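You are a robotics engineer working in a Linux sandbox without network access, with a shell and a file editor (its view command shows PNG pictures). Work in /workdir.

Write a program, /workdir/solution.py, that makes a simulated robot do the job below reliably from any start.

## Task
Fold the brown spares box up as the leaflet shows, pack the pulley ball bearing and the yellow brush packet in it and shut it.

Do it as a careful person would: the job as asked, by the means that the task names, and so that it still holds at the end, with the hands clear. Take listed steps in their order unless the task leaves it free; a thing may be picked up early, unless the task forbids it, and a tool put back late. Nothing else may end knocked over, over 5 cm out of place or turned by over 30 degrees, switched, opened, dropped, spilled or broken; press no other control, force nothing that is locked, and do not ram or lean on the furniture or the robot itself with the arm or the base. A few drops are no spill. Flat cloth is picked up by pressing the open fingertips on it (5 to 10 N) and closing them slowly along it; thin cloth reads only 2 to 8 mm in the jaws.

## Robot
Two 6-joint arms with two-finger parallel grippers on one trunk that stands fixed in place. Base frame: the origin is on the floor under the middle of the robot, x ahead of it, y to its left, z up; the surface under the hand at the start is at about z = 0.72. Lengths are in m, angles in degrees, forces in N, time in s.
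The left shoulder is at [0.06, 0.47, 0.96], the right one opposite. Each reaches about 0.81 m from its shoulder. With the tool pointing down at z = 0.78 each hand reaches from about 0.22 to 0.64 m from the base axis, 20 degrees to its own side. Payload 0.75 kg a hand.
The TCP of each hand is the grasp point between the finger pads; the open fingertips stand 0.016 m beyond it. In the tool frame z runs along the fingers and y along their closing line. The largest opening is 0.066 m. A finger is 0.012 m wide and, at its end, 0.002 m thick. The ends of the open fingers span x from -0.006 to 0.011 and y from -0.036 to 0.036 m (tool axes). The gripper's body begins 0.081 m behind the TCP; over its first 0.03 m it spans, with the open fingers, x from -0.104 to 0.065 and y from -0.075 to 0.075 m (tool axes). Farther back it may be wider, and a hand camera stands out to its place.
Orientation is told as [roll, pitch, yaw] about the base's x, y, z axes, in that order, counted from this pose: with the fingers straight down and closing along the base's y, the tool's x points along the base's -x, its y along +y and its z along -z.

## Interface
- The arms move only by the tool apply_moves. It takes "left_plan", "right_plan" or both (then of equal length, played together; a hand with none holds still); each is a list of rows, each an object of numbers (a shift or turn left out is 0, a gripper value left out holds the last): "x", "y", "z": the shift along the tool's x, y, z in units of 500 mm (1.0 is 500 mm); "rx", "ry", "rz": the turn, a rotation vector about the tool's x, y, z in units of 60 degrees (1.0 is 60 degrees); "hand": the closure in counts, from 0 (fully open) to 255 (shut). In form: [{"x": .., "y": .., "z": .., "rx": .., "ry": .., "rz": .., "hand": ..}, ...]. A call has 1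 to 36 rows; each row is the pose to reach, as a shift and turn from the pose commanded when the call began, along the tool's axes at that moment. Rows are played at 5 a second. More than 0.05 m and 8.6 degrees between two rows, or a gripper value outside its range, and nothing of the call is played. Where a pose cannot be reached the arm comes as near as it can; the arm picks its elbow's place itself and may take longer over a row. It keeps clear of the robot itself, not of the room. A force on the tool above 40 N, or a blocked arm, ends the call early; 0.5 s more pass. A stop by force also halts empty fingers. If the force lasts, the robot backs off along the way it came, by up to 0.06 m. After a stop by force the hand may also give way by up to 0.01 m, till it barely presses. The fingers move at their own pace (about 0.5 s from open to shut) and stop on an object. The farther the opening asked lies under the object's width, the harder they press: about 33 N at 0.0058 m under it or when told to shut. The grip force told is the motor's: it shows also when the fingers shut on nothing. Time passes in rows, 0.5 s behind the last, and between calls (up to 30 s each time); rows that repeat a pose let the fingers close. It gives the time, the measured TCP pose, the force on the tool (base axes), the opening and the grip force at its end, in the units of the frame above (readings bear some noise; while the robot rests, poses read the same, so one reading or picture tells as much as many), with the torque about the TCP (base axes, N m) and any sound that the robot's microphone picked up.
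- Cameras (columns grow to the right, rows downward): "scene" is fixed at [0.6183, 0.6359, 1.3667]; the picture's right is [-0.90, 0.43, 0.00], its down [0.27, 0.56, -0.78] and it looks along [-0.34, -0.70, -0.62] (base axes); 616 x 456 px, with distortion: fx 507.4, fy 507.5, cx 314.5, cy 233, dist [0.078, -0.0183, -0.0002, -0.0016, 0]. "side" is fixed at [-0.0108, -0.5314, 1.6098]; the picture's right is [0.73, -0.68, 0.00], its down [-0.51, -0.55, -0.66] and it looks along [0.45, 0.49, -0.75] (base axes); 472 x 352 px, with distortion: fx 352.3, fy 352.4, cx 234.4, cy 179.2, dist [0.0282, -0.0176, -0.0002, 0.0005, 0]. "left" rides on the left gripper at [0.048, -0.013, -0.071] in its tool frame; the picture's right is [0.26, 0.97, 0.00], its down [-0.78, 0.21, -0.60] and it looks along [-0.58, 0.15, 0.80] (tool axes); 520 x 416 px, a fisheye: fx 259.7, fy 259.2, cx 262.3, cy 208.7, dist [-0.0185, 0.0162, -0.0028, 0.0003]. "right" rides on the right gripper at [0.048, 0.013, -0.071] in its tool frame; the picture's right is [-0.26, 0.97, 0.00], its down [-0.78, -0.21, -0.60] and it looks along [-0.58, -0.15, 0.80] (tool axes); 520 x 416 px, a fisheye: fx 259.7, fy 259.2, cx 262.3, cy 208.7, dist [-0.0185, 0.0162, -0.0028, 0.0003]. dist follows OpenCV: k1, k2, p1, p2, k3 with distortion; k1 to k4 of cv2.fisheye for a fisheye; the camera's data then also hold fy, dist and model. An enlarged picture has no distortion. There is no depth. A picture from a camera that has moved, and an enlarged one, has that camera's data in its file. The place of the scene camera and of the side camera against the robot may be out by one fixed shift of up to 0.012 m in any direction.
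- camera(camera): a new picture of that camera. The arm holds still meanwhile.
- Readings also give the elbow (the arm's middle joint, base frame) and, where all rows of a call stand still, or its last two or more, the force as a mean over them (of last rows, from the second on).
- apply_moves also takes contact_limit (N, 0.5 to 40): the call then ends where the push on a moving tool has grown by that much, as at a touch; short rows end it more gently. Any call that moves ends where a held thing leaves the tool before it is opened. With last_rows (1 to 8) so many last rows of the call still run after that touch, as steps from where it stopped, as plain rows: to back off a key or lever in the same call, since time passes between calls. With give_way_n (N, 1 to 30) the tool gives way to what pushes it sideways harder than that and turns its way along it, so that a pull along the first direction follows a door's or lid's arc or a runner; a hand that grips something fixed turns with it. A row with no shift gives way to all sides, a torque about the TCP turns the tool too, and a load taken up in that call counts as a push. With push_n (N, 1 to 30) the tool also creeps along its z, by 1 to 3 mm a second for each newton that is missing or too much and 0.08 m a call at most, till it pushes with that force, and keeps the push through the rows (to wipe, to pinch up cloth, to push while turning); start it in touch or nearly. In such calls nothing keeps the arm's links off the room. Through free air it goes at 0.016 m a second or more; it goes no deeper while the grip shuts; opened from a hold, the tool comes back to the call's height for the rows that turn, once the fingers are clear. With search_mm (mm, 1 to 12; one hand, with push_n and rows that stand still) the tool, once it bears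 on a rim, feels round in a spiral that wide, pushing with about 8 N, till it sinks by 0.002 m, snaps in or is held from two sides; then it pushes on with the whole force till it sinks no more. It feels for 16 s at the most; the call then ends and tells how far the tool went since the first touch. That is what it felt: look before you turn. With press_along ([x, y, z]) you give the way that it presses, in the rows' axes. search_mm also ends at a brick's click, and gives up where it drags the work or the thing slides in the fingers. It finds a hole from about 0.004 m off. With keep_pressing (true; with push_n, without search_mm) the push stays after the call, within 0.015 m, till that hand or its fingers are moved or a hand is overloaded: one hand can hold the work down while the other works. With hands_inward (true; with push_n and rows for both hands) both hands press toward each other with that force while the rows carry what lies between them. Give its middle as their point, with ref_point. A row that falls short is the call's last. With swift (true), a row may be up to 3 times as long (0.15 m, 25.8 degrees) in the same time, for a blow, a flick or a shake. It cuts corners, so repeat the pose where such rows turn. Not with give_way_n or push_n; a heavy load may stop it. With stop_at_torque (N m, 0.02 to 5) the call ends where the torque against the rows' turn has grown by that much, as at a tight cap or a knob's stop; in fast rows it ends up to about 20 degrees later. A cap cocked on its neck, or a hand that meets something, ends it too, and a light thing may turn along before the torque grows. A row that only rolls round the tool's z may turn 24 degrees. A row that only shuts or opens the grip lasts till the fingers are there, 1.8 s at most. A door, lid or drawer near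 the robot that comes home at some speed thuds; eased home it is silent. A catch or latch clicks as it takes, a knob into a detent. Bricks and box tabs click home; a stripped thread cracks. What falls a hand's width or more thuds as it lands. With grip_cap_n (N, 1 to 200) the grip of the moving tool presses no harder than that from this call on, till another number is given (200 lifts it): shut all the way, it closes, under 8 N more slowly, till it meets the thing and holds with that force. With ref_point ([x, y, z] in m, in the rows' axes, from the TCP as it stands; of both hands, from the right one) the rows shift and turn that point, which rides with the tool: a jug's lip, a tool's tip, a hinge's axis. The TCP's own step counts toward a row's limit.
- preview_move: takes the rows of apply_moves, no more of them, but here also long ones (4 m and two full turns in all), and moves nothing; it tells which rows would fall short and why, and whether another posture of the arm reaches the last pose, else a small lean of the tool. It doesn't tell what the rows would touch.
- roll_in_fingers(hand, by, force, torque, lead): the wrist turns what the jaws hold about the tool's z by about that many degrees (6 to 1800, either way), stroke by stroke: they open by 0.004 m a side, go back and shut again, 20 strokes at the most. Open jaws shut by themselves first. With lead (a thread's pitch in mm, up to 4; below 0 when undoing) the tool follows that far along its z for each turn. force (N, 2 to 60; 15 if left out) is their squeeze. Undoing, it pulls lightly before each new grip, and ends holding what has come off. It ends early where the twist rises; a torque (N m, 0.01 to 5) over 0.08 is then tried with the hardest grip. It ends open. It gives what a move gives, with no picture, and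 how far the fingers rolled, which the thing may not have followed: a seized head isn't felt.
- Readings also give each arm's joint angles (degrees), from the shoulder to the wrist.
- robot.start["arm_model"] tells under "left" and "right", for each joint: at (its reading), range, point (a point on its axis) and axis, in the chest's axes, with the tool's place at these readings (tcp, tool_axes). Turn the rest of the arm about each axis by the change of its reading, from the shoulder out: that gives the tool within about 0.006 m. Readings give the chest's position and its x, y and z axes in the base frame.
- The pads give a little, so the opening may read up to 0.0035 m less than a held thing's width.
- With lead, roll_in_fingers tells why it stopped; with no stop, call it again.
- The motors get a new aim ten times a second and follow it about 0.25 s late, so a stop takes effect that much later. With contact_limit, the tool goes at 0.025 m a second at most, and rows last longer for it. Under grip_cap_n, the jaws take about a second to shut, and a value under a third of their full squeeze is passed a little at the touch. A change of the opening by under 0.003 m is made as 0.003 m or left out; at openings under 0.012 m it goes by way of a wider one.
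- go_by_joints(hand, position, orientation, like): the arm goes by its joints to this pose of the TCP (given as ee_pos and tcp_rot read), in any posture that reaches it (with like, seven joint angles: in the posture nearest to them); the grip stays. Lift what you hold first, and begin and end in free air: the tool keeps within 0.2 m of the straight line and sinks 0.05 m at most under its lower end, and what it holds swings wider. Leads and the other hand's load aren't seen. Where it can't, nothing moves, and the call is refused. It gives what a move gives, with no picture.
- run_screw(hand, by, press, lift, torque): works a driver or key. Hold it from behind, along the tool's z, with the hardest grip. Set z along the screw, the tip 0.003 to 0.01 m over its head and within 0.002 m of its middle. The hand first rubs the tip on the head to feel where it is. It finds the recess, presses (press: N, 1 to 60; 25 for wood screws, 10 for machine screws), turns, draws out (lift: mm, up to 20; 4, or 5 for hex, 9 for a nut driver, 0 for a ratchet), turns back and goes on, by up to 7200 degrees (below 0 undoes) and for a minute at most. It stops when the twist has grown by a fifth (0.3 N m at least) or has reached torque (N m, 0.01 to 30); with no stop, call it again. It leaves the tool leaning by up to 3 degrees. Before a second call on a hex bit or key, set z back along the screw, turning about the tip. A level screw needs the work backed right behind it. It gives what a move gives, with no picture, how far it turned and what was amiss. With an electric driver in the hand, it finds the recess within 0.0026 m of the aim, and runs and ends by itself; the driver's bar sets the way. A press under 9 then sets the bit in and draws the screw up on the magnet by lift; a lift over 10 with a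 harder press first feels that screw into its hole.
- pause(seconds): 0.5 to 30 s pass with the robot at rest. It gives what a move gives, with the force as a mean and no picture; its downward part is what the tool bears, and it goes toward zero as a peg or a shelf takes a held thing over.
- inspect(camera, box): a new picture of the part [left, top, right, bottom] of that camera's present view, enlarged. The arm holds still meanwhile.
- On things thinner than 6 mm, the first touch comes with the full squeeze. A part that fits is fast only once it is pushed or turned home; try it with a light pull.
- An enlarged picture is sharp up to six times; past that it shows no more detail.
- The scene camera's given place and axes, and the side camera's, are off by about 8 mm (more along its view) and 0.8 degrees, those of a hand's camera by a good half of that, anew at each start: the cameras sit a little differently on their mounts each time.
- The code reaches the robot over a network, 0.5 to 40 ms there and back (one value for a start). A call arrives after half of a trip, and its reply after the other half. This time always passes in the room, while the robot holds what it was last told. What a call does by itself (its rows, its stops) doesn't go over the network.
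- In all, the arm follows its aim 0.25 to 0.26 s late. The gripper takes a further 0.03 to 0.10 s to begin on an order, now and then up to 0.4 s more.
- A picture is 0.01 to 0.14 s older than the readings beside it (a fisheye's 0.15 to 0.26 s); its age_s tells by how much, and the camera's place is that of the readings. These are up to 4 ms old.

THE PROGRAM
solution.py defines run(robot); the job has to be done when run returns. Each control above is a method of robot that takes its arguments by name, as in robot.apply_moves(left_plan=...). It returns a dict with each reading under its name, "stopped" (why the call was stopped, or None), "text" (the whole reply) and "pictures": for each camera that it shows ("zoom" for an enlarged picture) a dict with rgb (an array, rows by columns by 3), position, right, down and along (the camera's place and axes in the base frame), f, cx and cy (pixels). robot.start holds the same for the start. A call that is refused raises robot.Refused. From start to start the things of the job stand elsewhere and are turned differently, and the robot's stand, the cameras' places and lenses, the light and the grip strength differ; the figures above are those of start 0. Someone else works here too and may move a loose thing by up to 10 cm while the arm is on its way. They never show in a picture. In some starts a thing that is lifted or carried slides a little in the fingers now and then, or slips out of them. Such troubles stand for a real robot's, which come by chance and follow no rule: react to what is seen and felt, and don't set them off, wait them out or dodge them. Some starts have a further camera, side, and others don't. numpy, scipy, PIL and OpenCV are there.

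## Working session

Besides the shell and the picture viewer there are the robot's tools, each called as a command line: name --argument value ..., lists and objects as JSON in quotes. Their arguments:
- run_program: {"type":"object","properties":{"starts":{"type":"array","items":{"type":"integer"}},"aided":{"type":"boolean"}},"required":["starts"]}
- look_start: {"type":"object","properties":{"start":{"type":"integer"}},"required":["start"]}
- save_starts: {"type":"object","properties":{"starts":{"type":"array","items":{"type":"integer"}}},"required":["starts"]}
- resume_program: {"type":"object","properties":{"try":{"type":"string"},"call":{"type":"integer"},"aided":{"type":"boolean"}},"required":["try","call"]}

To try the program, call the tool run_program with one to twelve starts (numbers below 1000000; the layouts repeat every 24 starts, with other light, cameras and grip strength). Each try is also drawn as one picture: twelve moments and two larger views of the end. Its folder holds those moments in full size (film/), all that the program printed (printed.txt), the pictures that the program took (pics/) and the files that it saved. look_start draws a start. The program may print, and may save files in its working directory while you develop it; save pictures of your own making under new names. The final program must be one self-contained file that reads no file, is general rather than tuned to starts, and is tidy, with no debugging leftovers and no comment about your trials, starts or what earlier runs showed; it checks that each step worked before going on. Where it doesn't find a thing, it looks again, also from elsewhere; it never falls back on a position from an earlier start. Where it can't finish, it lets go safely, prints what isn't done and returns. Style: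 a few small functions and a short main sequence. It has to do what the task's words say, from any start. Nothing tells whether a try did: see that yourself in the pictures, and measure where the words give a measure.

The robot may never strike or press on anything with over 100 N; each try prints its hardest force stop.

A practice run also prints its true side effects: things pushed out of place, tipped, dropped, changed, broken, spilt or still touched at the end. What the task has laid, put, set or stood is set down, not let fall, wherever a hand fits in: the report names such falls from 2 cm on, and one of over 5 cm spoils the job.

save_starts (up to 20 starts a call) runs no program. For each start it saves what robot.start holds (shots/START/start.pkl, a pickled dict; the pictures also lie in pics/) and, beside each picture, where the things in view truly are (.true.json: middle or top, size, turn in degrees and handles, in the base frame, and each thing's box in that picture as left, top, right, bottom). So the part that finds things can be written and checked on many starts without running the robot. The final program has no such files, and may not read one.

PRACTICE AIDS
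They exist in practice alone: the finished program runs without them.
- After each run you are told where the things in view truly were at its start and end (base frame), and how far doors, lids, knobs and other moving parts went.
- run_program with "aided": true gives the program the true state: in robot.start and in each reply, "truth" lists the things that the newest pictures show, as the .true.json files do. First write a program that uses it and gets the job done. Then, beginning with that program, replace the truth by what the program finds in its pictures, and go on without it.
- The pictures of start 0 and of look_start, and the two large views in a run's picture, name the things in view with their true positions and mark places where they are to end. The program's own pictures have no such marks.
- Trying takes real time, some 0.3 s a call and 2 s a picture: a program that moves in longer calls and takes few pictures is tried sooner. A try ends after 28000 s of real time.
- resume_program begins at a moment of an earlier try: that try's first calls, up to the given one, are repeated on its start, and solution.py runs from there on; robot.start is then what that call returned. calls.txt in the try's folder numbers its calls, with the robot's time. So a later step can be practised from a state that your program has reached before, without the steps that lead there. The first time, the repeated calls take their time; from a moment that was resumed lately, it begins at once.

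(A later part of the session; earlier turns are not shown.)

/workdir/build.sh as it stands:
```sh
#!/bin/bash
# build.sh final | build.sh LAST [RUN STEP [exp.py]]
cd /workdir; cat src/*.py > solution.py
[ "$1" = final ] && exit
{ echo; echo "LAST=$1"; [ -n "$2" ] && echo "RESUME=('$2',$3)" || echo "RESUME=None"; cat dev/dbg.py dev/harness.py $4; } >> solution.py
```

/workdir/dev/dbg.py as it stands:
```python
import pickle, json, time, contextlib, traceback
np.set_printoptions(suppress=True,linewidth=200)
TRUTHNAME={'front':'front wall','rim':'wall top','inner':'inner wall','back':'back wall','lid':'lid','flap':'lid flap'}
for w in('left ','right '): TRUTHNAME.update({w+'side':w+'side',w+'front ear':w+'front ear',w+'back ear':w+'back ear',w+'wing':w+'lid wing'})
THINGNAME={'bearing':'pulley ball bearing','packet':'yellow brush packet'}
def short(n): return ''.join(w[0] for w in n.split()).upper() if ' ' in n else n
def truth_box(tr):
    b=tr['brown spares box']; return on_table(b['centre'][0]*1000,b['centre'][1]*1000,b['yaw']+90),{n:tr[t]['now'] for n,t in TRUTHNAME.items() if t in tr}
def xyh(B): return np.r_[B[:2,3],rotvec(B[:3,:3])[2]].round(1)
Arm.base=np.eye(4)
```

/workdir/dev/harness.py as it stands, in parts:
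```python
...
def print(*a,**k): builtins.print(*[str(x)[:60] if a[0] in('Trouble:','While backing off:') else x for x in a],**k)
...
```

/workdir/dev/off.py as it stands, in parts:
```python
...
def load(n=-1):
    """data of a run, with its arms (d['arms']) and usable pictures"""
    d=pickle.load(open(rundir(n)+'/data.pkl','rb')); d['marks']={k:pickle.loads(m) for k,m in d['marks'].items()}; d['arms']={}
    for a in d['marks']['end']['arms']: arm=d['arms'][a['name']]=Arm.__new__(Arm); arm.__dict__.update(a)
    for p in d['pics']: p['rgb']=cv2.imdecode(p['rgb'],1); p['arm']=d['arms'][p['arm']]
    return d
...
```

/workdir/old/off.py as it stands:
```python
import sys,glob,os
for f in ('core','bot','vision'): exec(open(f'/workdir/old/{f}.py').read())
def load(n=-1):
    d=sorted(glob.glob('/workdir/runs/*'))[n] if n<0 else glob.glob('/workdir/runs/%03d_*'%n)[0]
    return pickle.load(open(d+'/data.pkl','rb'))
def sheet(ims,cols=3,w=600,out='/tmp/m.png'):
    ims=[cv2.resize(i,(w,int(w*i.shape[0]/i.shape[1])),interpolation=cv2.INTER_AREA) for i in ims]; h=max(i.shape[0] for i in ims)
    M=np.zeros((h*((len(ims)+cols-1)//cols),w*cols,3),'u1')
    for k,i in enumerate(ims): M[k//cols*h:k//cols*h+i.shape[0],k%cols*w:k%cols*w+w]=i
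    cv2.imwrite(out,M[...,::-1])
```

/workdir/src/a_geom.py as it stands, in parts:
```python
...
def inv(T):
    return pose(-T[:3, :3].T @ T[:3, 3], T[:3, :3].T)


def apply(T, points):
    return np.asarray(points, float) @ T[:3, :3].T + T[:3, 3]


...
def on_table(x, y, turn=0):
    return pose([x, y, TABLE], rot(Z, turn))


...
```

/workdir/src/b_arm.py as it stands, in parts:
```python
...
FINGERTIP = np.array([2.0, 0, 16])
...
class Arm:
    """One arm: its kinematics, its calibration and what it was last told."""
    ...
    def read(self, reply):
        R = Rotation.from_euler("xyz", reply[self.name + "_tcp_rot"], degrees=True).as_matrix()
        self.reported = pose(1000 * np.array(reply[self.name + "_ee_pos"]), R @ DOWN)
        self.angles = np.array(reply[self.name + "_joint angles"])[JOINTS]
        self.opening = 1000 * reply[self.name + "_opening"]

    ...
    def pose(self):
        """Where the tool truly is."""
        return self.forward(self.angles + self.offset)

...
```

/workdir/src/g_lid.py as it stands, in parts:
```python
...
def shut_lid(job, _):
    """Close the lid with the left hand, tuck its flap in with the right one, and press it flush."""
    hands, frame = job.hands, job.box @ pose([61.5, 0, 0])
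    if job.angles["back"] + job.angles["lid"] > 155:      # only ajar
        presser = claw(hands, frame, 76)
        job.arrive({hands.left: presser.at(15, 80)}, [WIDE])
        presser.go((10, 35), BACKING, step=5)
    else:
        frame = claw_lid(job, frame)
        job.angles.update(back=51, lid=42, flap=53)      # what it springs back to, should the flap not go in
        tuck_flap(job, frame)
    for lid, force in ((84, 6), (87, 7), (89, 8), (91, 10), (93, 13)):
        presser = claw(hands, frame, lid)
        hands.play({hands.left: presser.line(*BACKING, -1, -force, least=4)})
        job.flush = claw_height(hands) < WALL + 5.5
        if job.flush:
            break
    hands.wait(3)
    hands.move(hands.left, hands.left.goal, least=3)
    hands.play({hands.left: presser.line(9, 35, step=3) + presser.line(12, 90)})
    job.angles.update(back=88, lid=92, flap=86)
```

```bash
cd /workdir && cat > dev/flush.py <<'E'
exec(open('/workdir/dev/off.py').read())
for r in sys.argv[1:]:
  for dd in sorted(glob.glob('/workdir/runs/%s*'%r)):
    try: d=pickle.load(open(dd+'/data.pkl','rb'))
    except Exception: continue
    m=pickle.loads(d['marks']['end']); L=Arm.__new__(Arm); L.__dict__.update(m['arms'][0])
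    if 16 not in d['marks']: continue
    n0=pickle.loads(d['marks'][16])['n']; out=[]
    for e in d['log']:
        if e['n']>n0 and 'left_opening' in e and 'truth' in e:
            a=e['truth'][1]; g=e['goal']['left']
            if a['back']+a['lid']>168 and g[1][2]<-4.5 and e['call']=='apply_moves':
                L.read(e); F=on_table(*e['truth'][0])@pose([61.5,0,0]); t=apply(inv(F)@L.pose,FINGERTIP-33*Y)
                out.append('F%.0f h%.1f u%.0f %.1f'%(-g[1][2],t[2],t[0],a['back']+a['lid']))
    a=d['log'][-1]['truth'][1] if 'truth' in d['log'][-1] else {}
    print(dd[-11:],' | '.join(out),'END %.1f %.1f'%(a['back'],a['back']+a['lid']), 'seen %.0f'%(m['job']['angles']['back']+m['job']['angles']['lid']))
E
python dev/flush.py 070 075 076
```

```text
070_start44 F6 h50.5 u-54 170.4 | F5 h49.1 u-55 171.6 | F6 h44.7 u-55 176.4 | F7 h41.5 u-56 179.5 END 86.8 180.3 seen 177
070_start46  END 85.0 165.2 seen 167
070_start47 F6 h50.7 u-57 170.5 | F5 h50.9 u-57 170.6 | F6 h50.2 u-58 171.4 | F7 h49.8 u-60 171.9 | F8 h48.7 u-60 172.3 | F10 h48.6 u-61 172.6 | F13 h48.6 u-62 173.0 END 89.8 183.3 seen 181
070_start48 F6 h51.4 u-54 168.6 | F5 h49.1 u-54 170.8 | F6 h45.5 u-54 174.5 | F7 h40.2 u-55 179.6 END 86.8 180.0 seen 177
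070_start49 F6 h48.7 u-55 172.5 | F5 h48.6 u-55 172.7 | F6 h46.9 u-55 174.2 | F7 h45.8 u-56 175.4 | F8 h39.2 u-57 182.2 END 87.0 182.8 seen 180
070_start51 F6 h49.0 u-56 174.0 | F5 h48.4 u-56 174.3 | F6 h44.5 u-56 178.0 END 86.7 179.4 seen 177
070_start52 F6 h49.6 u-53 170.7 | F5 h49.7 u-53 171.3 | F6 h43.2 u-54 177.1 END 86.5 177.3 seen 178
070_start54 F6 h49.7 u-54 171.1 | F5 h49.7 u-54 171.3 | F6 h45.3 u-55 175.5 | F7 h41.0 u-55 179.5 END 86.8 180.2 seen 177
070_start57 F6 h52.6 u-56 168.5 | F5 h51.4 u-55 169.6 | F6 h45.5 u-56 175.9 | F7 h42.0 u-56 178.9 END 86.7 179.4 seen 178
070_start65 F6 h51.8 u-57 169.7 | F5 h51.6 u-57 170.0 | F6 h47.0 u-57 174.3 | F7 h43.2 u-58 178.0 END 86.6 178.6 seen 179
070_start69 F8 h45.0 u-50 176.3 | F5 h45.1 u-50 178.5 | F6 h42.7 u-52 178.5 END 86.6 178.6 seen 177
075_start50 F6 h48.3 u-57 171.9 | F5 h48.5 u-57 172.3 | F6 h43.6 u-58 176.6 END 86.5 177.1 seen 177
075_start53 F6 h49.1 u-62 172.3 | F5 h48.7 u-61 172.7 | F6 h45.1 u-62 176.7 | F7 h40.8 u-62 179.9 END 86.8 180.7 seen 179
075_start55 F6 h50.3 u-58 171.4 | F5 h49.1 u-58 171.9 | F6 h44.8 u-58 176.0 | F7 h40.9 u-59 180.3 END 86.9 180.9 seen 176
075_start56 F6 h49.1 u-58 171.7 | F5 h49.4 u-59 171.8 | F6 h46.1 u-59 175.0 | F7 h41.0 u-59 179.4 END 86.8 180.1 seen 179
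075_start58 F6 h50.5 u-58 171.1 | F5 h49.1 u-58 171.9 | F6 h45.0 u-58 176.3 | F7 h41.0 u-59 179.9 END 86.8 180.3 seen 178
075_start59 F6 h50.5 u-59 170.2 | F5 h49.8 u-59 170.3 | F6 h45.8 u-60 174.3 | F7 h41.7 u-60 178.4 END 86.6 178.9 seen 177
075_start61 F6 h50.9 u-59 171.5 | F5 h49.5 u-59 172.7 | F6 h45.1 u-60 176.6 | F7 h41.2 u-60 180.7 END 86.8 181.3 seen 177
075_start63 F6 h49.4 u-55 172.0 | F5 h49.1 u-54 172.4 | F6 h45.1 u-55 175.8 | F7 h42.3 u-56 179.4 END 86.7 180.2 seen 177
075_start66 F8 h45.9 u-57 174.7 | F5 h46.0 u-53 174.8 | F6 h43.2 u-54 177.0 | F6 h40.1 u-55 183.3 END 87.0 183.3 seen 180
075_start67 F6 h50.1 u-60 171.8 | F5 h49.5 u-60 172.3 | F6 h45.1 u-60 176.5 | F7 h41.9 u-61 179.9 END 86.8 180.3 seen 181
075_start70  END 51.5 98.2 seen 108
076_start62 F6 h52.2 u-57 169.8 | F5 h50.8 u-57 171.7 | F6 h44.8 u-58 176.8 | F7 h41.4 u-58 179.9 END 86.8 180.5 seen 177
076_start64 F8 h50.3 u-60 171.2 | F5 h47.8 u-58 173.2 | F6 h42.6 u-59 178.0 END 86.6 178.2 seen 177
076_start68 F8 h51.8 u-55 169.9 | F5 h49.7 u-55 171.8 | F6 h44.4 u-55 176.9 END 86.5 177.3 seen 178
076_start74 F6 h52.5 u-56 168.3 | F5 h51.5 u-56 169.4 | F6 h44.6 u-55 175.5 | F7 h40.2 u-55 179.7 END 86.8 180.4 seen 177
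076_start75 F6 h51.7 u-58 170.0 | F5 h50.0 u-59 171.9 | F6 h45.3 u-59 176.5 | F7 h41.3 u-59 179.7 END 86.8 180.4 seen 177
076_start80 F6 h52.3 u-61 169.5 | F5 h50.2 u-60 171.4 | F6 h45.4 u-59 175.2 | F7 h42.5 u-60 178.6 END 86.7 179.3 seen 177
076_start84 F6 h51.9 u-53 169.0 | F5 h50.0 u-53 171.5 | F6 h44.2 u-53 176.7 END 86.5 177.4 seen 177
076_start85 F6 h52.8 u-61 169.1 | F5 h49.7 u-59 171.7 | F6 h45.1 u-59 176.1 | F7 h41.2 u-59 179.3 END 86.8 180.1 seen 178
076_start87 F6 h51.9 u-56 169.6 | F5 h48.6 u-54 172.6 | F6 h44.5 u-54 176.8 END 86.5 177.4 seen 178
076_start90 F6 h51.2 u-56 170.1 | F5 h49.9 u-56 171.3 | F6 h44.5 u-56 176.7 END 86.4 177.0 seen 177
076_start94 F6 h52.1 u-57 169.0 | F5 h50.1 u-57 170.4 | F6 h44.9 u-58 176.0 | F7 h40.9 u-58 179.3 END 86.7 179.7 seen 176
```

```bash
cd /workdir && sed -i 's/claw_height(hands) < WALL + 5.5/claw_height(hands) < WALL + 3.7/' src/g_lid.py && grep -n "WALL + 3.7" src/g_lid.py && sed -n 110,290p src/f_card.py && cat src/h_things.py
```

```text
134:        job.flush = claw_height(hands) < WALL + 3.7
    """How high the free edge of a panel stands; the front wall ends in the inner wall."""
    return blank_shape(np.eye(4), job.angles)[list(PANELS).index(name.replace("front", "inner")), :, 2].max()


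def fold_panel(job, name):
    """Hold the blank down with one hand; with the other, lift a flat panel's edge or bend a lifted panel over."""
    hands, fold, angle = job.hands, FOLDS[name], job.angles.get(name, 0)
    worker = getattr(hands, fold.worker)
    holder = hands.other(worker)
    frame = job.box @ pose([*fold.crease[:2], 0], rot(Z, fold.crease[2]))
    missed = name in job.bends and angle < 25       # a finger has failed to get under the edge
    flat = missed or edge_height(job, name) < 8 + fold.width / 15
    stroke = Stroke(hands, worker, frame, fold.spin, *((15, 40) if flat else (fold.lean, 50)))
    held = pressing_pose(job.box, fold.hold[:2], heading(frame) + 180, fold.hold[2])
    job.arrive({holder: up(held, 55), worker: stroke.at(fold.width + 20, 60)}, (0, stroke.opening))
    press(hands, {holder: held}, 20)
    if flat:
        job.bends.pop(name, None)
        stroke.rub_up(fold.width, *((fold.width - WALL, 54) if name == "front" else (fold.width, 38)))
    else:
        fell_short = name in job.bends and angle > 0.75 * fold.rest
        job.bends[name] = min(168, job.bends[name] + (fold.rest - angle) / 0.6) if fell_short else fold.bend
        stroke.go((fold.width + 12, 22))
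        stroke.push_over(fold.width, min(fold.width, 66), job.bends[name], fold.dwell)
    let_go(hands, holder)
    job.angles[name] = 15 if flat else fold.rest
    if "side" in name and not flat:      # this has levered its ears outwards
        job.angles.update({ear: -14 for ear, (parent, *_) in PANELS.items() if parent == name})


def fold_ear(job, ear):
    """Pinch an ear of a raised side and turn it about its crease."""
    def on_panel(name, angles):
        return job.box @ panel_frames(angles)[list(PANELS).index(name)]

    hands, (side, (u, _), *_) = job.hands, PANELS[ear]
    worker, holder = (hands.left, hands.right) if u > 0 else (hands.right, hands.left)
    turns, options = np.linspace(job.angles.get(ear, 0), EAR_BEND, 26), []
    for spin in (0, 180):
        point = np.array([u + 34 * np.sign(u), PANELS[side][1][1], 26])
        grasp = inv(on_panel(side, {side: 90})) @ job.box @ fingertip_at(point, leaning(90, 0, spin))
        options.append((worker, [on_panel(ear, {side: 86, ear: a}) @ grasp for a in turns]))
    path = job.easiest(options)[1]
    held = pressing_pose(job.box, (-85 * np.sign(u), 0), 90 * holder.side, 35)
    job.arrive({holder: up(held, 55), worker: up(path[0], 45)}, (0, 42))
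    press(hands, {holder: held}, 12)
    pinch(hands, worker, path[0])
    hands.move(worker, path, turn=7.5)
    check_pinch(worker)
    hands.wait(10)
    hands.move(worker, [T for T, a in zip(path, turns) if a > 85][::-1], turn=7.5)
    hands.grip(worker, 24)
    let_go(hands, worker, holder)
    job.angles[ear] = 89


def crease_rim(hands, frame, front, slope):
    """Pinch the inner wall and the narrow rim together and bend them over, so that the rim's crease gives first.

    Gives the frame of the front wall's crease as it was felt."""
    def holding(front, slope, depth=1):
        x, z = np.add(arc(WALL, front), arc(depth, slope))
        return frame @ fingertip_at(np.array([x, 0, z + HALF]), leaning(0, 90 - slope, 180))

    arm = hands.right
    hands.move(arm, [holding(front, slope, 60), holding(front, slope, 10)], step=12)
    arm.jaws = 14
    hands.move(arm, holding(70, 85, 4), step=5, turn=4)
    pinch(hands, arm, holding(70, 85))
    hands.play({arm: arm.line(holding(35, 75), -3 * Z, least=5) + arm.line(holding(0, 70), -10 * Z, least=8)})
    arm.jaws = 12
    hands.move(arm, holding(0, 70), -6 * Z, least=4)
    hands.grip(arm, 0)
    hands.move(arm, holding(0, 90), -12 * Z, turn=4)
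    check_pinch(arm)
    frame = frame @ pose((apply(inv(frame) @ arm.pose, FINGERTIP)[0] - WALL - 1) * X)
    hands.move(arm, holding(0, 119), -14 * Z, turn=4)
    hands.wait(3)
    hands.move(arm, [holding(30, 105), holding(60, 105)], least=5)
    hands.move(arm, holding(86, 105), -3 * frame[:3, 0], least=5)
    hands.wait(3)
    hands.move(arm, holding(50, 108), least=5)
    hands.grip(arm, 40)
    hands.move(arm, holding(50, 108, 60), step=10)
    return frame


def seat_wall(hands, frame):
    """Squeeze the rolled wall home and rub it down till its tabs click in."""
    arm, foot = hands.right, apply(frame, [-4, 0, 11])
    squeeze = Stroke(hands, arm, frame, 180, 0, 9)
    for cap in (9, 9, 13, 13, 16):
        hands.grip(arm, 0)
        if arm.opening < 5:
            raise Trouble("the inner wall has sprung back")
        squeezing = arm.goal
        for rock in (-7, 12) * 3:
            if arm.opening > 10.5:      # the tabs stick on the floor
                hands.move(arm, about(foot, frame[:3, 1], rock) @ squeezing, turn=2)
        hands.move(arm, squeezing, turn=2)
        hands.grip(arm, 0, cap=cap)
        squeeze.go((0, 21, 0, -2 * cap), (0, 13, 0, -2 * cap), (0, 13), least=4)
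        if hands.clicks >= 2:
            break
        hands.grip(arm, 15)
        squeeze.go((0, 24), least=5)


def roll_wall(job, _):
    """Roll the inner wall over the ears and lock it.

    One finger backs the front wall; the other leads the inner wall round and bears down on the rim."""
    hands, worker, holder = job.hands, job.hands.right, job.hands.left
    frame = job.box @ pose([-61.5, 0, 0], rot(Z, 180))
    front, bend = job.angles["front"], job.angles["rim"] + job.angles["inner"]

    def backing(lean, opening):
        return Stroke(hands, worker, frame, 180, lean, opening)

    held = pressing_pose(job.box, (45, 0), heading(job.box), 40)
    job.arrive({holder: up(held, 55), worker: backing(15, 60).at(110, 90)}, (0, 60))
    press(hands, {holder: held}, 15)
    if front < 78:
        frame = crease_rim(hands, frame, front, min(front + 0.9 * bend, 105))
    for lean, worker.jaws, *step in ROLL if front < 78 else STRADDLE:
        backing(lean, worker.jaws).go(step, step=6, turn=4, least=4)
    job.angles.update(ROLLED)
    seat_wall(hands, frame)
    hands.grip(worker, 30)
    let_go(hands, worker, holder)


def slide_blank(job, goal):
    """Slide the flat blank under the fingertips of both hands; if only one gets there, the blank is not turned."""
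    hands = job.hands
    for turn in np.clip(gap(job.box, goal)[5], -85, 85), 0:
        way = between(job.box, on_table(*goal[:2, 3], heading(job.box) + turn), 30)
        across = np.array(arc(103, 90 - heading(job.box) - turn / 2))
        paths = {arm: [pressing_pose(B, (20, 0) + arm.side * across, 90 * arm.side, 25) for B in way]
                 for arm in hands.arms}
        paths = {arm: path for arm, path in paths.items() if arm.ease(path[::7], job.room) > -3}
        if len(paths) == 2:
            break
    if not paths:
        raise Trouble("no hand can get to the blank")
    job.arrive({arm: up(path[0], 40) for arm, path in paths.items()}, (0, 0))
    press(hands, {arm: path[0] for arm, path in paths.items()}, 8)
    hands.play({arm: [row for a, b in zip(path, path[1:]) for row in arm.line(b, 5 * unit(gap(a, b)[:3]) - 8 * Z)]
                for arm, path in paths.items()})
    let_go(hands, *paths)
    job.box = way[-1]


def shift_box(job, goal):
    """Slide the box by one of its raised sides."""
    hands, options = job.hands, []
    for side, v in (("left side", 82), ("right side", -82)):
        for lean in (0, 18, -18) if job.angles.get(side, 0) > 70 else ():
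            for spin in (90, -90):
                grasp = fingertip_at(np.array([1.7 * lean, v, 22]), leaning(0, lean, spin))
                options += [(arm, [B @ grasp for B in between(job.box, goal, 5)]) for arm in hands.arms]
    arm, path = job.easiest(options)
    job.arrive({arm: up(path[0], 45)}, [36])
    pinch(hands, arm, path[0])
    hands.move(arm, path, step=10, turn=4)
    hands.grip(arm, 30)
    let_go(hands, arm)
    job.box = goal


def bring_box(job, place):
    for _ in range(3):
        if apart(job.box, place) < 18 and abs(gap(job.box, place)[5]) < 7:
            return
        has_side = max(job.angles.get(side, 0) for side in ("left side", "right side")) > 70
        (shift_box if has_side else slide_blank)(job, place)
        job.look()


# ---------------------------------------------------------------- the things to pack

GRIP_HEIGHT = 5      # of the fingertips above a held thing's foot
OVER_WALLS = 49


def carry_path(job, thing, goal):
    """Poses of a thing on its way to a goal: close above the table, and higher only where it must be."""
    tall = [apply(T, PACKET_FACES[:1]) for other, T in job.things.items() if other != thing]
    room = distance_to(sum(filled(polygons) for polygons in tall + [blank_shape(job.box, {})] * job.locked))
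    begin = job.things[thing]
    path = [up(T, TABLE - T[2, 3] + (OVER_WALLS if read_map(room, T[:3, 3]) < 65 else 9))
            for T in between(begin, goal, 2 + int(apart(begin, goal) / 15))]
    return [up(begin, 5), *path, up(goal, 8)]


def carry(job, thing, goal):
    """Pick a thing up and set it down at a goal, turned whichever way suits the arm."""
    hands, seen = job.hands, job.things[thing]
    options = []
    for lean in (0, 20, -20):
        for grip in thing.grips:
            hold = fingertip_at(GRIP_HEIGHT * Z, leaning(grip, lean, 90))
            for turn in (0, 50, -50) if thing is PACKET else (0,):
                end = pose(goal, rot(Z, heading(seen) + turn))
                poses = [T @ hold for T in (up(seen, 70), *between(seen, end, 3))]
                options += [(arm, poses, hold, end) for arm in hands.arms if arm.side * seen[1, 3] > -120]
    arm, poses, hold, end = job.easiest(options)
    job.arrive({arm: poses[0]}, [WIDE])
    if not job.spot(thing, [sorted_out(hands.picture(arm))]) or apart(seen, job.things[thing]) > 25:
        raise Trouble(f"the {thing.name} is no longer where it was")
    hands.move(arm, [up(job.things[thing], 35) @ hold, job.things[thing] @ hold], step=10)
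    hands.grip(arm, 0, cap=20)
    for poses, step in ((carry_path(job, thing, end), 15), ([end], 3)):
        if abs(arm.opening - thing.width) > 6:
            raise Trouble(f"the {thing.name} is not in the hand")
        hands.move(arm, [T @ hold for T in poses], step=step, carrying=True)
    hands.grip(arm, min(WIDE, arm.opening + 9))
    let_go(hands, arm)
    job.things[thing] = end


def work_room(job):
    """A map of the distance to all the table that the blank will pass over."""
    places = [job.box] + [step.place for step in STEPS if step.place is not None]
    passed = [blank_shape(B, {}) for a, b in zip(places, places[1:]) if a is not b for B in between(a, b, 8)]
    return distance_to(filled(np.concatenate(passed)))


def is_aside(job, thing):
    return read_map(work_room(job), job.things[thing][:3, 3]) > 90


def set_aside(job, thing):
    """Put a thing on the nearest free spot that the folding does not need."""
    free = (work_room(job) > 110) & (distance_to(job.top) < -50) & (job.room > 90) & (abs(GRID[..., 0] - 420) < 140)
    for other, T in job.things.items():
        free &= other == thing or np.linalg.norm(GRID - T[:3, 3], axis=2) > 110
    if not free.any():
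        raise Trouble("there is no free spot on the table")
    carry(job, thing, GRID[free][np.linalg.norm(GRID[free] - job.things[thing][:3, 3], axis=1).argmin()])


def is_packed(job, thing):
    u, v, _ = (inv(job.box) @ job.things[thing])[:3, 3]
    return -14 < u < 28 and abs(v) < abs(thing.slot[1]) + 8


def pack(job, thing):
    carry(job, thing, apply(job.box, [*thing.slot, 2]))
```

```bash
cd /workdir && ./build.sh final && cp solution.py old/final_079.py && diff old/final_078.py solution.py
```

```text
1263c1263
<         job.flush = claw_height(hands) < WALL + 5.5
---
>         job.flush = claw_height(hands) < WALL + 3.7
```

run_program --starts '[108,109,110,111,112,113,114,115,116,117,118,119]'

```text
start 108: the program ran to its end; ended at 1160 s after 561 calls; force stops 0; side effects: none; picture: runs/079_start108/film.png
truly, at the start (base frame, m): brown spares box middle [0.279, 0.065, 0.721], turned -114.0 degrees; pulley ball bearing middle [0.357, 0.327, 0.731], turned -165.0 degrees; brown spares box inside top [0.281, 0.065, 0.723], turned -114.0 degrees; yellow brush packet middle [0.418, -0.16, 0.731], turned -3.0 degrees; brown spares box right back ear middle [0.311, -0.06, 0.721], turned to 0.0 degrees (shut 90.0, open 0.0); brown spares box right lid wing middle [0.387, -0.084, 0.721], turned to 0.0 degrees (shut 90.0, open 0.0); brown spares box back wall middle [0.353, 0.032, 0.721], turned to -0.0 degrees (shut 90.0, open 0.0); brown spares box lid middle [0.423, 0.0, 0.721], turned to -0.0 degrees (shut 90.0, open 0.0); brown spares box right side middle [0.238, -0.027, 0.721], turned to 0.0 degrees (shut 90.0, open 0.0); brown spares box left side middle [0.321, 0.157, 0.721], turned to 0.0 degrees (shut 90.0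, open 0.0); brown spares box lid flap middle [0.488, -0.029, 0.721], turned to 0.0 degrees (shut 90.0, open 0.0); brown spares box left back ear middle [0.394, 0.124, 0.721], turned to 0.0 degrees (shut 90.0, open 0.0); brown spares box left front ear middle [0.246, 0.191, 0.721], turned to -0.0 degrees (shut 90.0, open 0.0); brown spares box left lid wing middle [0.462, 0.083, 0.721], turned to 0.0 degrees (shut 90.0, open 0.0); brown spares box right front ear middle [0.163, 0.007, 0.721], turned to -0.0 degrees (shut 90.0, open 0.0); brown spares box front wall middle [0.205, 0.099, 0.721], turned to -0.0 degrees (shut 90.0, open 0.0)
truly, at the end (base frame, m): brown spares box middle [0.313, -0.012, 0.721], turned -11.0 degrees; pulley ball bearing middle [0.29, 0.015, 0.734], turned -76.0 degrees; brown spares box inside top [0.313, -0.01, 0.723], turned -11.0 degrees; yellow brush packet middle [0.342, -0.021, 0.734], turned 41.0 degrees; brown spares box wall top middle [0.301, -0.069, 0.761], turned to 82.3 degrees (shut 90.0, open 0.0); brown spares box front wall middle [0.301, -0.072, 0.741], turned to 89.3 degrees (shut 90.0, open 0.0); brown spares box inner wall middle [0.302, -0.065, 0.742], turned to 96.5 degrees (shut 90.0, open 0.0); brown spares box lid flap middle [0.303, -0.061, 0.741], turned to 84.4 degrees (shut 90.0, open 0.0); brown spares box back wall middle [0.325, 0.05, 0.741], turned to 87.0 degrees (shut 90.0, open 0.0); brown spares box left back ear middle [0.266, 0.057, 0.741], turned to 89.6 degrees (shut 90.0, open 0.0); brown spares box left front ear middle [0.245, -0.057, 0.741], turned to 89.5 degrees (shut 90.0, open 0.0); brown spares box right back ear middle [0.383, 0.034, 0.741], turned to 89.3 degrees (shut 90.0, open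 0.0); brown spares box right side middle [0.393, -0.028, 0.741], turned to 90.1 degrees (shut 90.0, open 0.0); brown spares box right lid wing middle [0.388, -0.022, 0.744], turned to 96.5 degrees (shut 90.0, open 0.0); brown spares box lid middle [0.314, -0.005, 0.759], turned to 95.0 degrees (shut 90.0, open 0.0); leaflet middle [0.697, -0.202, 0.853], turned -90.0 degrees
truly, parts that move: brown spares box right back ear turns from 90 (shut) to 0 (open) degrees: 0 at the start, -39.5 to 150.4 on the way, 89.3 at the end; brown spares box right lid wing turns from 90 (shut) to 0 (open) degrees: 0 at the start, 0 to 163.1 on the way, 96.5 at the end; brown spares box back wall turns from 90 (shut) to 0 (open) degrees: -0 at the start, -0.2 to 91 on the way, 87 at the end; brown spares box lid turns from 90 (shut) to 0 (open) degrees: -0 at the start, -0.2 to 95 on the way, 95 at the end; brown spares box right side turns from 90 (shut) to 0 (open) degrees: 0 at the start, -0.1 to 149.1 on the way, 90.1 at the end; brown spares box left side turns from 90 (shut) to 0 (open) degrees: 0 at the start, -0.1 to 146.4 on the way, 89.4 at the end; brown spares box lid flap turns from 90 (shut) to 0 (open) degrees: 0 at the start, 0 to 117.2 on the way, 84.4 at the end; brown spares box left back ear turns from 90 (shut) to 0 (open) degrees: 0 at the start, -27.9 to 150.9 on the way, 89.6 at the end
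The box is folded, packed and shut.

start 109: the program ran to its end; ended at 1204 s after 605 calls; force stops 0; side effects: none; picture: runs/079_start109/film.png
truly, at the start (base frame, m): brown spares box middle [0.357, 0.023, 0.721], turned -123.0 degrees; pulley ball bearing middle [0.479, 0.203, 0.731], turned 75.0 degrees; brown spares box inside top [0.358, 0.022, 0.723], turned -123.0 degrees; yellow brush packet middle [0.299, -0.191, 0.731], turned -38.0 degrees; brown spares box right lid wing middle [0.441, -0.141, 0.721], turned to 0.0 degrees (shut 90.0, open 0.0); brown spares box right back ear middle [0.369, -0.105, 0.721], turned to 0.0 degrees (shut 90.0, open 0.0); brown spares box left front ear middle [0.343, 0.153, 0.721], turned to -0.0 degrees (shut 90.0, open 0.0); brown spares box lid middle [0.488, -0.063, 0.721], turned to -0.0 degrees (shut 90.0, open 0.0); brown spares box lid flap middle [0.548, -0.102, 0.721], turned to 0.0 degrees (shut 90.0, open 0.0); brown spares box left side middle [0.412, 0.108, 0.721], turned to 0.0 degrees (shut 90.0, open 0.0); brown spares box back wall middle [0.425, -0.021, 0.721], turned to -0.0 degrees (shut 90.0, open 0.0); brown spares box right side middle [0.301, -0.061, 0.721], turned to 0.0 degrees (shut 90.0, open 0.0); brown spares box wall top middle [0.27, 0.08, 0.721], turned to -0.0 degrees (shut 90.0, open 0.0); brown spares box front wall middle [0.289, 0.068, 0.721], turned to -0.0 degrees (shut 90.0, open 0.0); brown spares box inner wall middle [0.251, 0.093, 0.721], turned to 0.0 degrees (shut 90.0, open 0.0); brown spares box left back ear middle [0.479, 0.064, 0.721], turned to 0.0 degrees (shut 90.0, open 0.0)
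truly, at the end (base frame, m): brown spares box middle [0.312, -0.015, 0.721], turned -13.0 degrees; pulley ball bearing middle [0.281, 0.007, 0.734], turned 164.0 degrees; brown spares box inside top [0.312, -0.013, 0.723], turned -13.0 degrees; yellow brush packet middle [0.342, -0.024, 0.734], turned 52.0 degrees; brown spares box wall top middle [0.299, -0.072, 0.761], turned to 83.6 degrees (shut 90.0, open 0.0); brown spares box front wall middle [0.298, -0.075, 0.741], turned to 89.2 degrees (shut 90.0, open 0.0); brown spares box inner wall middle [0.3, -0.068, 0.742], turned to 95.3 degrees (shut 90.0, open 0.0); brown spares box lid flap middle [0.301, -0.064, 0.747], turned to 86.4 degrees (shut 90.0, open 0.0); brown spares box back wall middle [0.326, 0.046, 0.741], turned to 86.7 degrees (shut 90.0, open 0.0); brown spares box left back ear middle [0.267, 0.055, 0.741], turned to 89.2 degrees (shut 90.0, open 0.0); brown spares box left front ear middle [0.243, -0.059, 0.741], turned to 89.5 degrees (shut 90.0, open 0.0); brown spares box right side middle [0.391, -0.033, 0.741], turned to 90.3 degrees (shut 90.0, open 0.0); brown spares box right lid wing middle [0.388, -0.027, 0.747], turned to 91.8 degrees (shut 90.0, open 0.0); brown spares box right back ear middle [0.383, 0.029, 0.741], turned to 89.3 degrees (shut 90.0, open 0.0); brown spares box lid middle [0.314, -0.008, 0.761], turned to 92.7 degrees (shut 90.0, open 0.0); leaflet middle [0.742, -0.373, 0.853], turned -95.0 degrees
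truly, parts that move: brown spares box right lid wing turns from 90 (shut) to 0 (open) degrees: 0 at the start, 0 to 156.1 on the way, 91.8 at the end; brown spares box right back ear turns from 90 (shut) to 0 (open) degrees: 0 at the start, -32.6 to 151.5 on the way, 89.3 at the end; brown spares box left front ear turns from 90 (shut) to 0 (open) degrees: -0 at the start, -28.7 to 150.5 on the way, 89.5 at the end; brown spares box lid turns from 90 (shut) to 0 (open) degrees: -0 at the start, -0.2 to 92.7 on the way, 92.7 at the end; brown spares box lid flap turns from 90 (shut) to 0 (open) degrees: 0 at the start, 0 to 112.8 on the way, 86.4 at the end; brown spares box left side turns from 90 (shut) to 0 (open) degrees: 0 at the start, 0 to 146.6 on the way, 88.8 at the end; brown spares box back wall turns from 90 (shut) to 0 (open) degrees: -0 at the start, -0.3 to 90.9 on the way, 86.7 at the end; brown spares box right side turns from 90 (shut) to 0 (open) degrees: 0 at the start, 0 to 147.5 on the way, 90.3 at the end
The box is folded, packed and shut.

start 110: the program ran to its end; ended at 1224 s after 605 calls; force stops 0; side effects: none; picture: runs/079_start110/film.png
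truly, at the start (base frame, m): brown spares box middle [0.354, -0.036, 0.721], turned -110.0 degrees; pulley ball bearing middle [0.239, 0.162, 0.731], turned 176.0 degrees; brown spares box inside top [0.356, -0.036, 0.723], turned -110.0 degrees; yellow brush packet middle [0.413, -0.212, 0.731], turned 42.0 degrees; brown spares box right back ear middle [0.396, -0.158, 0.721], turned to 0.0 degrees (shut 90.0, open 0.0); brown spares box right side middle [0.32, -0.131, 0.721], turned to 0.0 degrees (shut 90.0, open 0.0); brown spares box right lid wing middle [0.474, -0.175, 0.721], turned to 0.0 degrees (shut 90.0, open 0.0); brown spares box back wall middle [0.431, -0.063, 0.721], turned to -0.0 degrees (shut 90.0, open 0.0); brown spares box right front ear middle [0.243, -0.103, 0.721], turned to -0.0 degrees (shut 90.0, open 0.0); brown spares box lid middle [0.502, -0.089, 0.721], turned to -0.0 degrees (shut 90.0, open 0.0); brown spares box left front ear middle [0.31, 0.087, 0.721], turned to -0.0 degrees (shut 90.0, open 0.0); brown spares box left side middle [0.388, 0.06, 0.721], turned to 0.0 degrees (shut 90.0, open 0.0); brown spares box front wall middle [0.278, -0.008, 0.721], turned to -0.0 degrees (shut 90.0, open 0.0); brown spares box lid flap middle [0.57, -0.113, 0.721], turned to 0.0 degrees (shut 90.0, open 0.0); brown spares box wall top middle [0.256, -0.001, 0.721], turned to -0.0 degrees (shut 90.0, open 0.0); brown spares box inner wall middle [0.235, 0.007, 0.721], turned to 0.0 degrees (shut 90.0, open 0.0)
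truly, at the end (base frame, m): brown spares box middle [0.311, -0.013, 0.721], turned -13.0 degrees; pulley ball bearing middle [0.287, 0.012, 0.734], turned -95.0 degrees; brown spares box inside top [0.311, -0.012, 0.723], turned -13.0 degrees; yellow brush packet middle [0.344, -0.023, 0.734], turned 83.0 degrees; brown spares box wall top middle [0.298, -0.07, 0.761], turned to 81.6 degrees (shut 90.0, open 0.0); brown spares box right front ear middle [0.354, -0.083, 0.741], turned to 89.5 degrees (shut 90.0, open 0.0); brown spares box front wall middle [0.297, -0.074, 0.741], turned to 89.3 degrees (shut 90.0, open 0.0); brown spares box inner wall middle [0.299, -0.067, 0.742], turned to 97.3 degrees (shut 90.0, open 0.0); brown spares box lid flap middle [0.3, -0.062, 0.745], turned to 85.7 degrees (shut 90.0, open 0.0); brown spares box back wall middle [0.325, 0.048, 0.741], turned to 86.8 degrees (shut 90.0, open 0.0); brown spares box left back ear middle [0.266, 0.057, 0.741], turned to 89.4 degrees (shut 90.0, open 0.0); brown spares box left front ear middle [0.242, -0.057, 0.741], turned to 89.5 degrees (shut 90.0, open 0.0); leaflet middle [0.696, -0.347, 0.853], turned -106.0 degrees; brown spares box right side middle [0.39, -0.031, 0.741], turned to 89.4 degrees (shut 90.0, open 0.0); brown spares box right lid wing middle [0.387, -0.026, 0.746], turned to 91.7 degrees (shut 90.0, open 0.0); brown spares box right back ear middle [0.382, 0.031, 0.741], turned to 89.2 degrees (shut 90.0, open 0.0)
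truly, parts that move: brown spares box right back ear turns from 90 (shut) to 0 (open) degrees: 0 at the start, -27.8 to 151.1 on the way, 89.2 at the end; brown spares box right side turns from 90 (shut) to 0 (open) degrees: 0 at the start, -0.1 to 145.9 on the way, 89.4 at the end; brown spares box right lid wing turns from 90 (shut) to 0 (open) degrees: 0 at the start, 0 to 156.1 on the way, 91.7 at the end; brown spares box back wall turns from 90 (shut) to 0 (open) degrees: -0 at the start, -0.2 to 90.8 on the way, 86.8 at the end; brown spares box right front ear turns from 90 (shut) to 0 (open) degrees: -0 at the start, -27.8 to 150.1 on the way, 89.5 at the end; brown spares box lid turns from 90 (shut) to 0 (open) degrees: -0 at the start, -0.2 to 93.5 on the way, 93.5 at the end; brown spares box left front ear turns from 90 (shut) to 0 (open) degrees: -0 at the start, -28 to 149.9 on the way, 89.5 at the end; brown spares box left side turns from 90 (shut) to 0 (open) degrees: 0 at the start, 0 to 146 on the way, 89 at the end
The box is folded, packed and shut.

start 111: the program ran to its end; ended at 1210 s after 605 calls; force stops 0; side effects: none; picture: runs/079_start111/film.png
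truly, at the start (base frame, m): brown spares box middle [0.316, -0.063, 0.721], turned -110.0 degrees; pulley ball bearing middle [0.312, 0.137, 0.731], turned -77.0 degrees; brown spares box inside top [0.317, -0.063, 0.723], turned -110.0 degrees; yellow brush packet middle [0.367, -0.257, 0.731], turned 74.0 degrees; brown spares box left side middle [0.351, 0.032, 0.721], turned to 0.0 degrees (shut 90.0, open 0.0); brown spares box left front ear middle [0.274, 0.061, 0.721], turned to -0.0 degrees (shut 90.0, open 0.0); brown spares box left back ear middle [0.426, 0.004, 0.721], turned to 0.0 degrees (shut 90.0, open 0.0); brown spares box right lid wing middle [0.434, -0.204, 0.721], turned to 0.0 degrees (shut 90.0, open 0.0); brown spares box front wall middle [0.24, -0.034, 0.721], turned to -0.0 degrees (shut 90.0, open 0.0); brown spares box wall top middle [0.218, -0.026, 0.721], turned to -0.0 degrees (shut 90.0, open 0.0); brown spares box inner wall middle [0.197, -0.019, 0.721], turned to 0.0 degrees (shut 90.0, open 0.0); brown spares box right back ear middle [0.356, -0.185, 0.721], turned to 0.0 degrees (shut 90.0, open 0.0); brown spares box back wall middle [0.392, -0.091, 0.721], turned to -0.0 degrees (shut 90.0, open 0.0); brown spares box left lid wing middle [0.497, -0.033, 0.721], turned to 0.0 degrees (shut 90.0, open 0.0); leaflet middle [0.714, -0.367, 0.853], turned -91.0 degrees; brown spares box lid flap middle [0.53, -0.142, 0.721], turned to 0.0 degrees (shut 90.0, open 0.0)
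truly, at the end (base frame, m): brown spares box middle [0.312, -0.014, 0.721], turned -15.0 degrees; pulley ball bearing middle [0.291, 0.013, 0.734], turned 11.0 degrees; brown spares box inside top [0.312, -0.013, 0.723], turned -15.0 degrees; yellow brush packet middle [0.343, -0.024, 0.734], turned -146.0 degrees; brown spares box wall top middle [0.297, -0.071, 0.761], turned to 81.7 degrees (shut 90.0, open 0.0); brown spares box front wall middle [0.296, -0.074, 0.741], turned to 89.3 degrees (shut 90.0, open 0.0); brown spares box inner wall middle [0.298, -0.067, 0.742], turned to 97.1 degrees (shut 90.0, open 0.0); brown spares box lid flap middle [0.299, -0.063, 0.741], turned to 84.0 degrees (shut 90.0, open 0.0); brown spares box back wall middle [0.328, 0.046, 0.741], turned to 87.0 degrees (shut 90.0, open 0.0); brown spares box left back ear middle [0.269, 0.057, 0.741], turned to 89.7 degrees (shut 90.0, open 0.0); brown spares box left front ear middle [0.242, -0.056, 0.741], turned to 89.5 degrees (shut 90.0, open 0.0); brown spares box right back ear middle [0.384, 0.027, 0.741], turned to 89.3 degrees (shut 90.0, open 0.0); brown spares box right side middle [0.391, -0.035, 0.741], turned to 89.6 degrees (shut 90.0, open 0.0); brown spares box right lid wing middle [0.387, -0.029, 0.744], turned to 91.1 degrees (shut 90.0, open 0.0); leaflet middle [0.714, -0.367, 0.853], turned -91.0 degrees; brown spares box lid middle [0.314, -0.007, 0.758], turned to 95.4 degrees (shut 90.0, open 0.0)
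truly, parts that move: brown spares box left side turns from 90 (shut) to 0 (open) degrees: 0 at the start, -0.1 to 146.8 on the way, 89.5 at the end; brown spares box left front ear turns from 90 (shut) to 0 (open) degrees: -0 at the start, -29.7 to 148.9 on the way, 89.5 at the end; brown spares box left back ear turns from 90 (shut) to 0 (open) degrees: 0 at the start, -29.6 to 150.4 on the way, 89.7 at the end; brown spares box right lid wing turns from 90 (shut) to 0 (open) degrees: 0 at the start, 0 to 154.6 on the way, 91.1 at the end; brown spares box front wall turns from 90 (shut) to 0 (open) degrees: -0 at the start, -0.3 to 90.8 on the way, 89.3 at the end; brown spares box wall top turns from 90 (shut) to 0 (open) degrees: -0 at the start, -0 to 107.8 on the way, 81.7 at the end; brown spares box inner wall turns from 90 (shut) to 0 (open) degrees: 0 at the start, 0 to 110.4 on the way, 97.1 at the end; brown spares box right back ear turns from 90 (shut) to 0 (open) degrees: 0 at the start, -28.2 to 151.5 on the way, 89.3 at the end
The box is folded, packed and shut.

start 112: the program ran to its end; ended at 1169 s after 590 calls; force stops 0; side effects: none; picture: runs/079_start112/film.png
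truly, at the start (base frame, m): brown spares box middle [0.357, 0.027, 0.721], turned -75.0 degrees; pulley ball bearing middle [0.447, 0.229, 0.731], turned 38.0 degrees; brown spares box inside top [0.359, 0.028, 0.723], turned -75.0 degrees; yellow brush packet middle [0.342, -0.221, 0.731], turned 172.0 degrees; brown spares box right side middle [0.383, -0.07, 0.721], turned to 0.0 degrees (shut 90.0, open 0.0); brown spares box right front ear middle [0.304, -0.091, 0.721], turned to -0.0 degrees (shut 90.0, open 0.0); brown spares box left back ear middle [0.409, 0.146, 0.721], turned to 0.0 degrees (shut 90.0, open 0.0); brown spares box left side middle [0.331, 0.125, 0.721], turned to 0.0 degrees (shut 90.0, open 0.0); brown spares box right back ear middle [0.461, -0.049, 0.721], turned to 0.0 degrees (shut 90.0, open 0.0); brown spares box left lid wing middle [0.488, 0.157, 0.721], turned to 0.0 degrees (shut 90.0, open 0.0); brown spares box back wall middle [0.436, 0.049, 0.721], turned to -0.0 degrees (shut 90.0, open 0.0); brown spares box left front ear middle [0.251, 0.104, 0.721], turned to -0.0 degrees (shut 90.0, open 0.0); brown spares box lid middle [0.509, 0.068, 0.721], turned to -0.0 degrees (shut 90.0, open 0.0); brown spares box front wall middle [0.279, 0.006, 0.721], turned to -0.0 degrees (shut 90.0, open 0.0); brown spares box right lid wing middle [0.535, -0.019, 0.721], turned to 0.0 degrees (shut 90.0, open 0.0); brown spares box wall top middle [0.256, 0.001, 0.721], turned to -0.0 degrees (shut 90.0, open 0.0)
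truly, at the end (base frame, m): brown spares box middle [0.309, -0.008, 0.721], turned -15.0 degrees; pulley ball bearing middle [0.28, 0.017, 0.734], turned 127.0 degrees; brown spares box inside top [0.309, -0.006, 0.723], turned -15.0 degrees; yellow brush packet middle [0.336, -0.017, 0.734], turned -150.0 degrees; brown spares box right front ear middle [0.349, -0.079, 0.741], turned to 89.5 degrees (shut 90.0, open 0.0); brown spares box wall top middle [0.294, -0.065, 0.761], turned to 81.2 degrees (shut 90.0, open 0.0); brown spares box front wall middle [0.293, -0.068, 0.741], turned to 89.3 degrees (shut 90.0, open 0.0); brown spares box lid flap middle [0.296, -0.057, 0.747], turned to 86.7 degrees (shut 90.0, open 0.0); brown spares box inner wall middle [0.295, -0.061, 0.742], turned to 97.6 degrees (shut 90.0, open 0.0); brown spares box back wall middle [0.325, 0.053, 0.741], turned to 86.7 degrees (shut 90.0, open 0.0); brown spares box left back ear middle [0.266, 0.064, 0.741], turned to 89.3 degrees (shut 90.0, open 0.0); brown spares box right side middle [0.388, -0.029, 0.741], turned to 90.3 degrees (shut 90.0, open 0.0); brown spares box right lid wing middle [0.384, -0.023, 0.747], turned to 92.7 degrees (shut 90.0, open 0.0); brown spares box right back ear middle [0.381, 0.034, 0.741], turned to 89.3 degrees (shut 90.0, open 0.0); brown spares box left front ear middle [0.238, -0.05, 0.741], turned to 89.5 degrees (shut 90.0, open 0.0); brown spares box lid middle [0.311, -0.001, 0.761], turned to 92.4 degrees (shut 90.0, open 0.0)
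truly, parts that move: brown spares box right side turns from 90 (shut) to 0 (open) degrees: 0 at the start, -0.1 to 147.8 on the way, 90.3 at the end; brown spares box right front ear turns from 90 (shut) to 0 (open) degrees: -0 at the start, -33.7 to 150 on the way, 89.5 at the end; brown spares box left back ear turns from 90 (shut) to 0 (open) degrees: 0 at the start, -30.2 to 150 on the way, 89.3 at the end; brown spares box left side turns from 90 (shut) to 0 (open) degrees: 0 at the start, -0.1 to 147 on the way, 88.8 at the end; brown spares box right back ear turns from 90 (shut) to 0 (open) degrees: 0 at the start, -33.7 to 151.2 on the way, 89.3 at the end; brown spares box left lid wing turns from 90 (shut) to 0 (open) degrees: 0 at the start, 0 to 161 on the way, 94.5 at the end; brown spares box back wall turns from 90 (shut) to 0 (open) degrees: -0 at the start, -0.2 to 90.7 on the way, 86.7 at the end; brown spares box left front ear turns from 90 (shut) to 0 (open) degrees: -0 at the start, -30.3 to 149.6 on the way, 89.5 at the end
Trouble: the packet is not in the hand
The box is folded, packed and shut.

start 113: the program ran to its end; ended at 1232 s after 622 calls; force stops 0; side effects: none; picture: runs/079_start113/film.png
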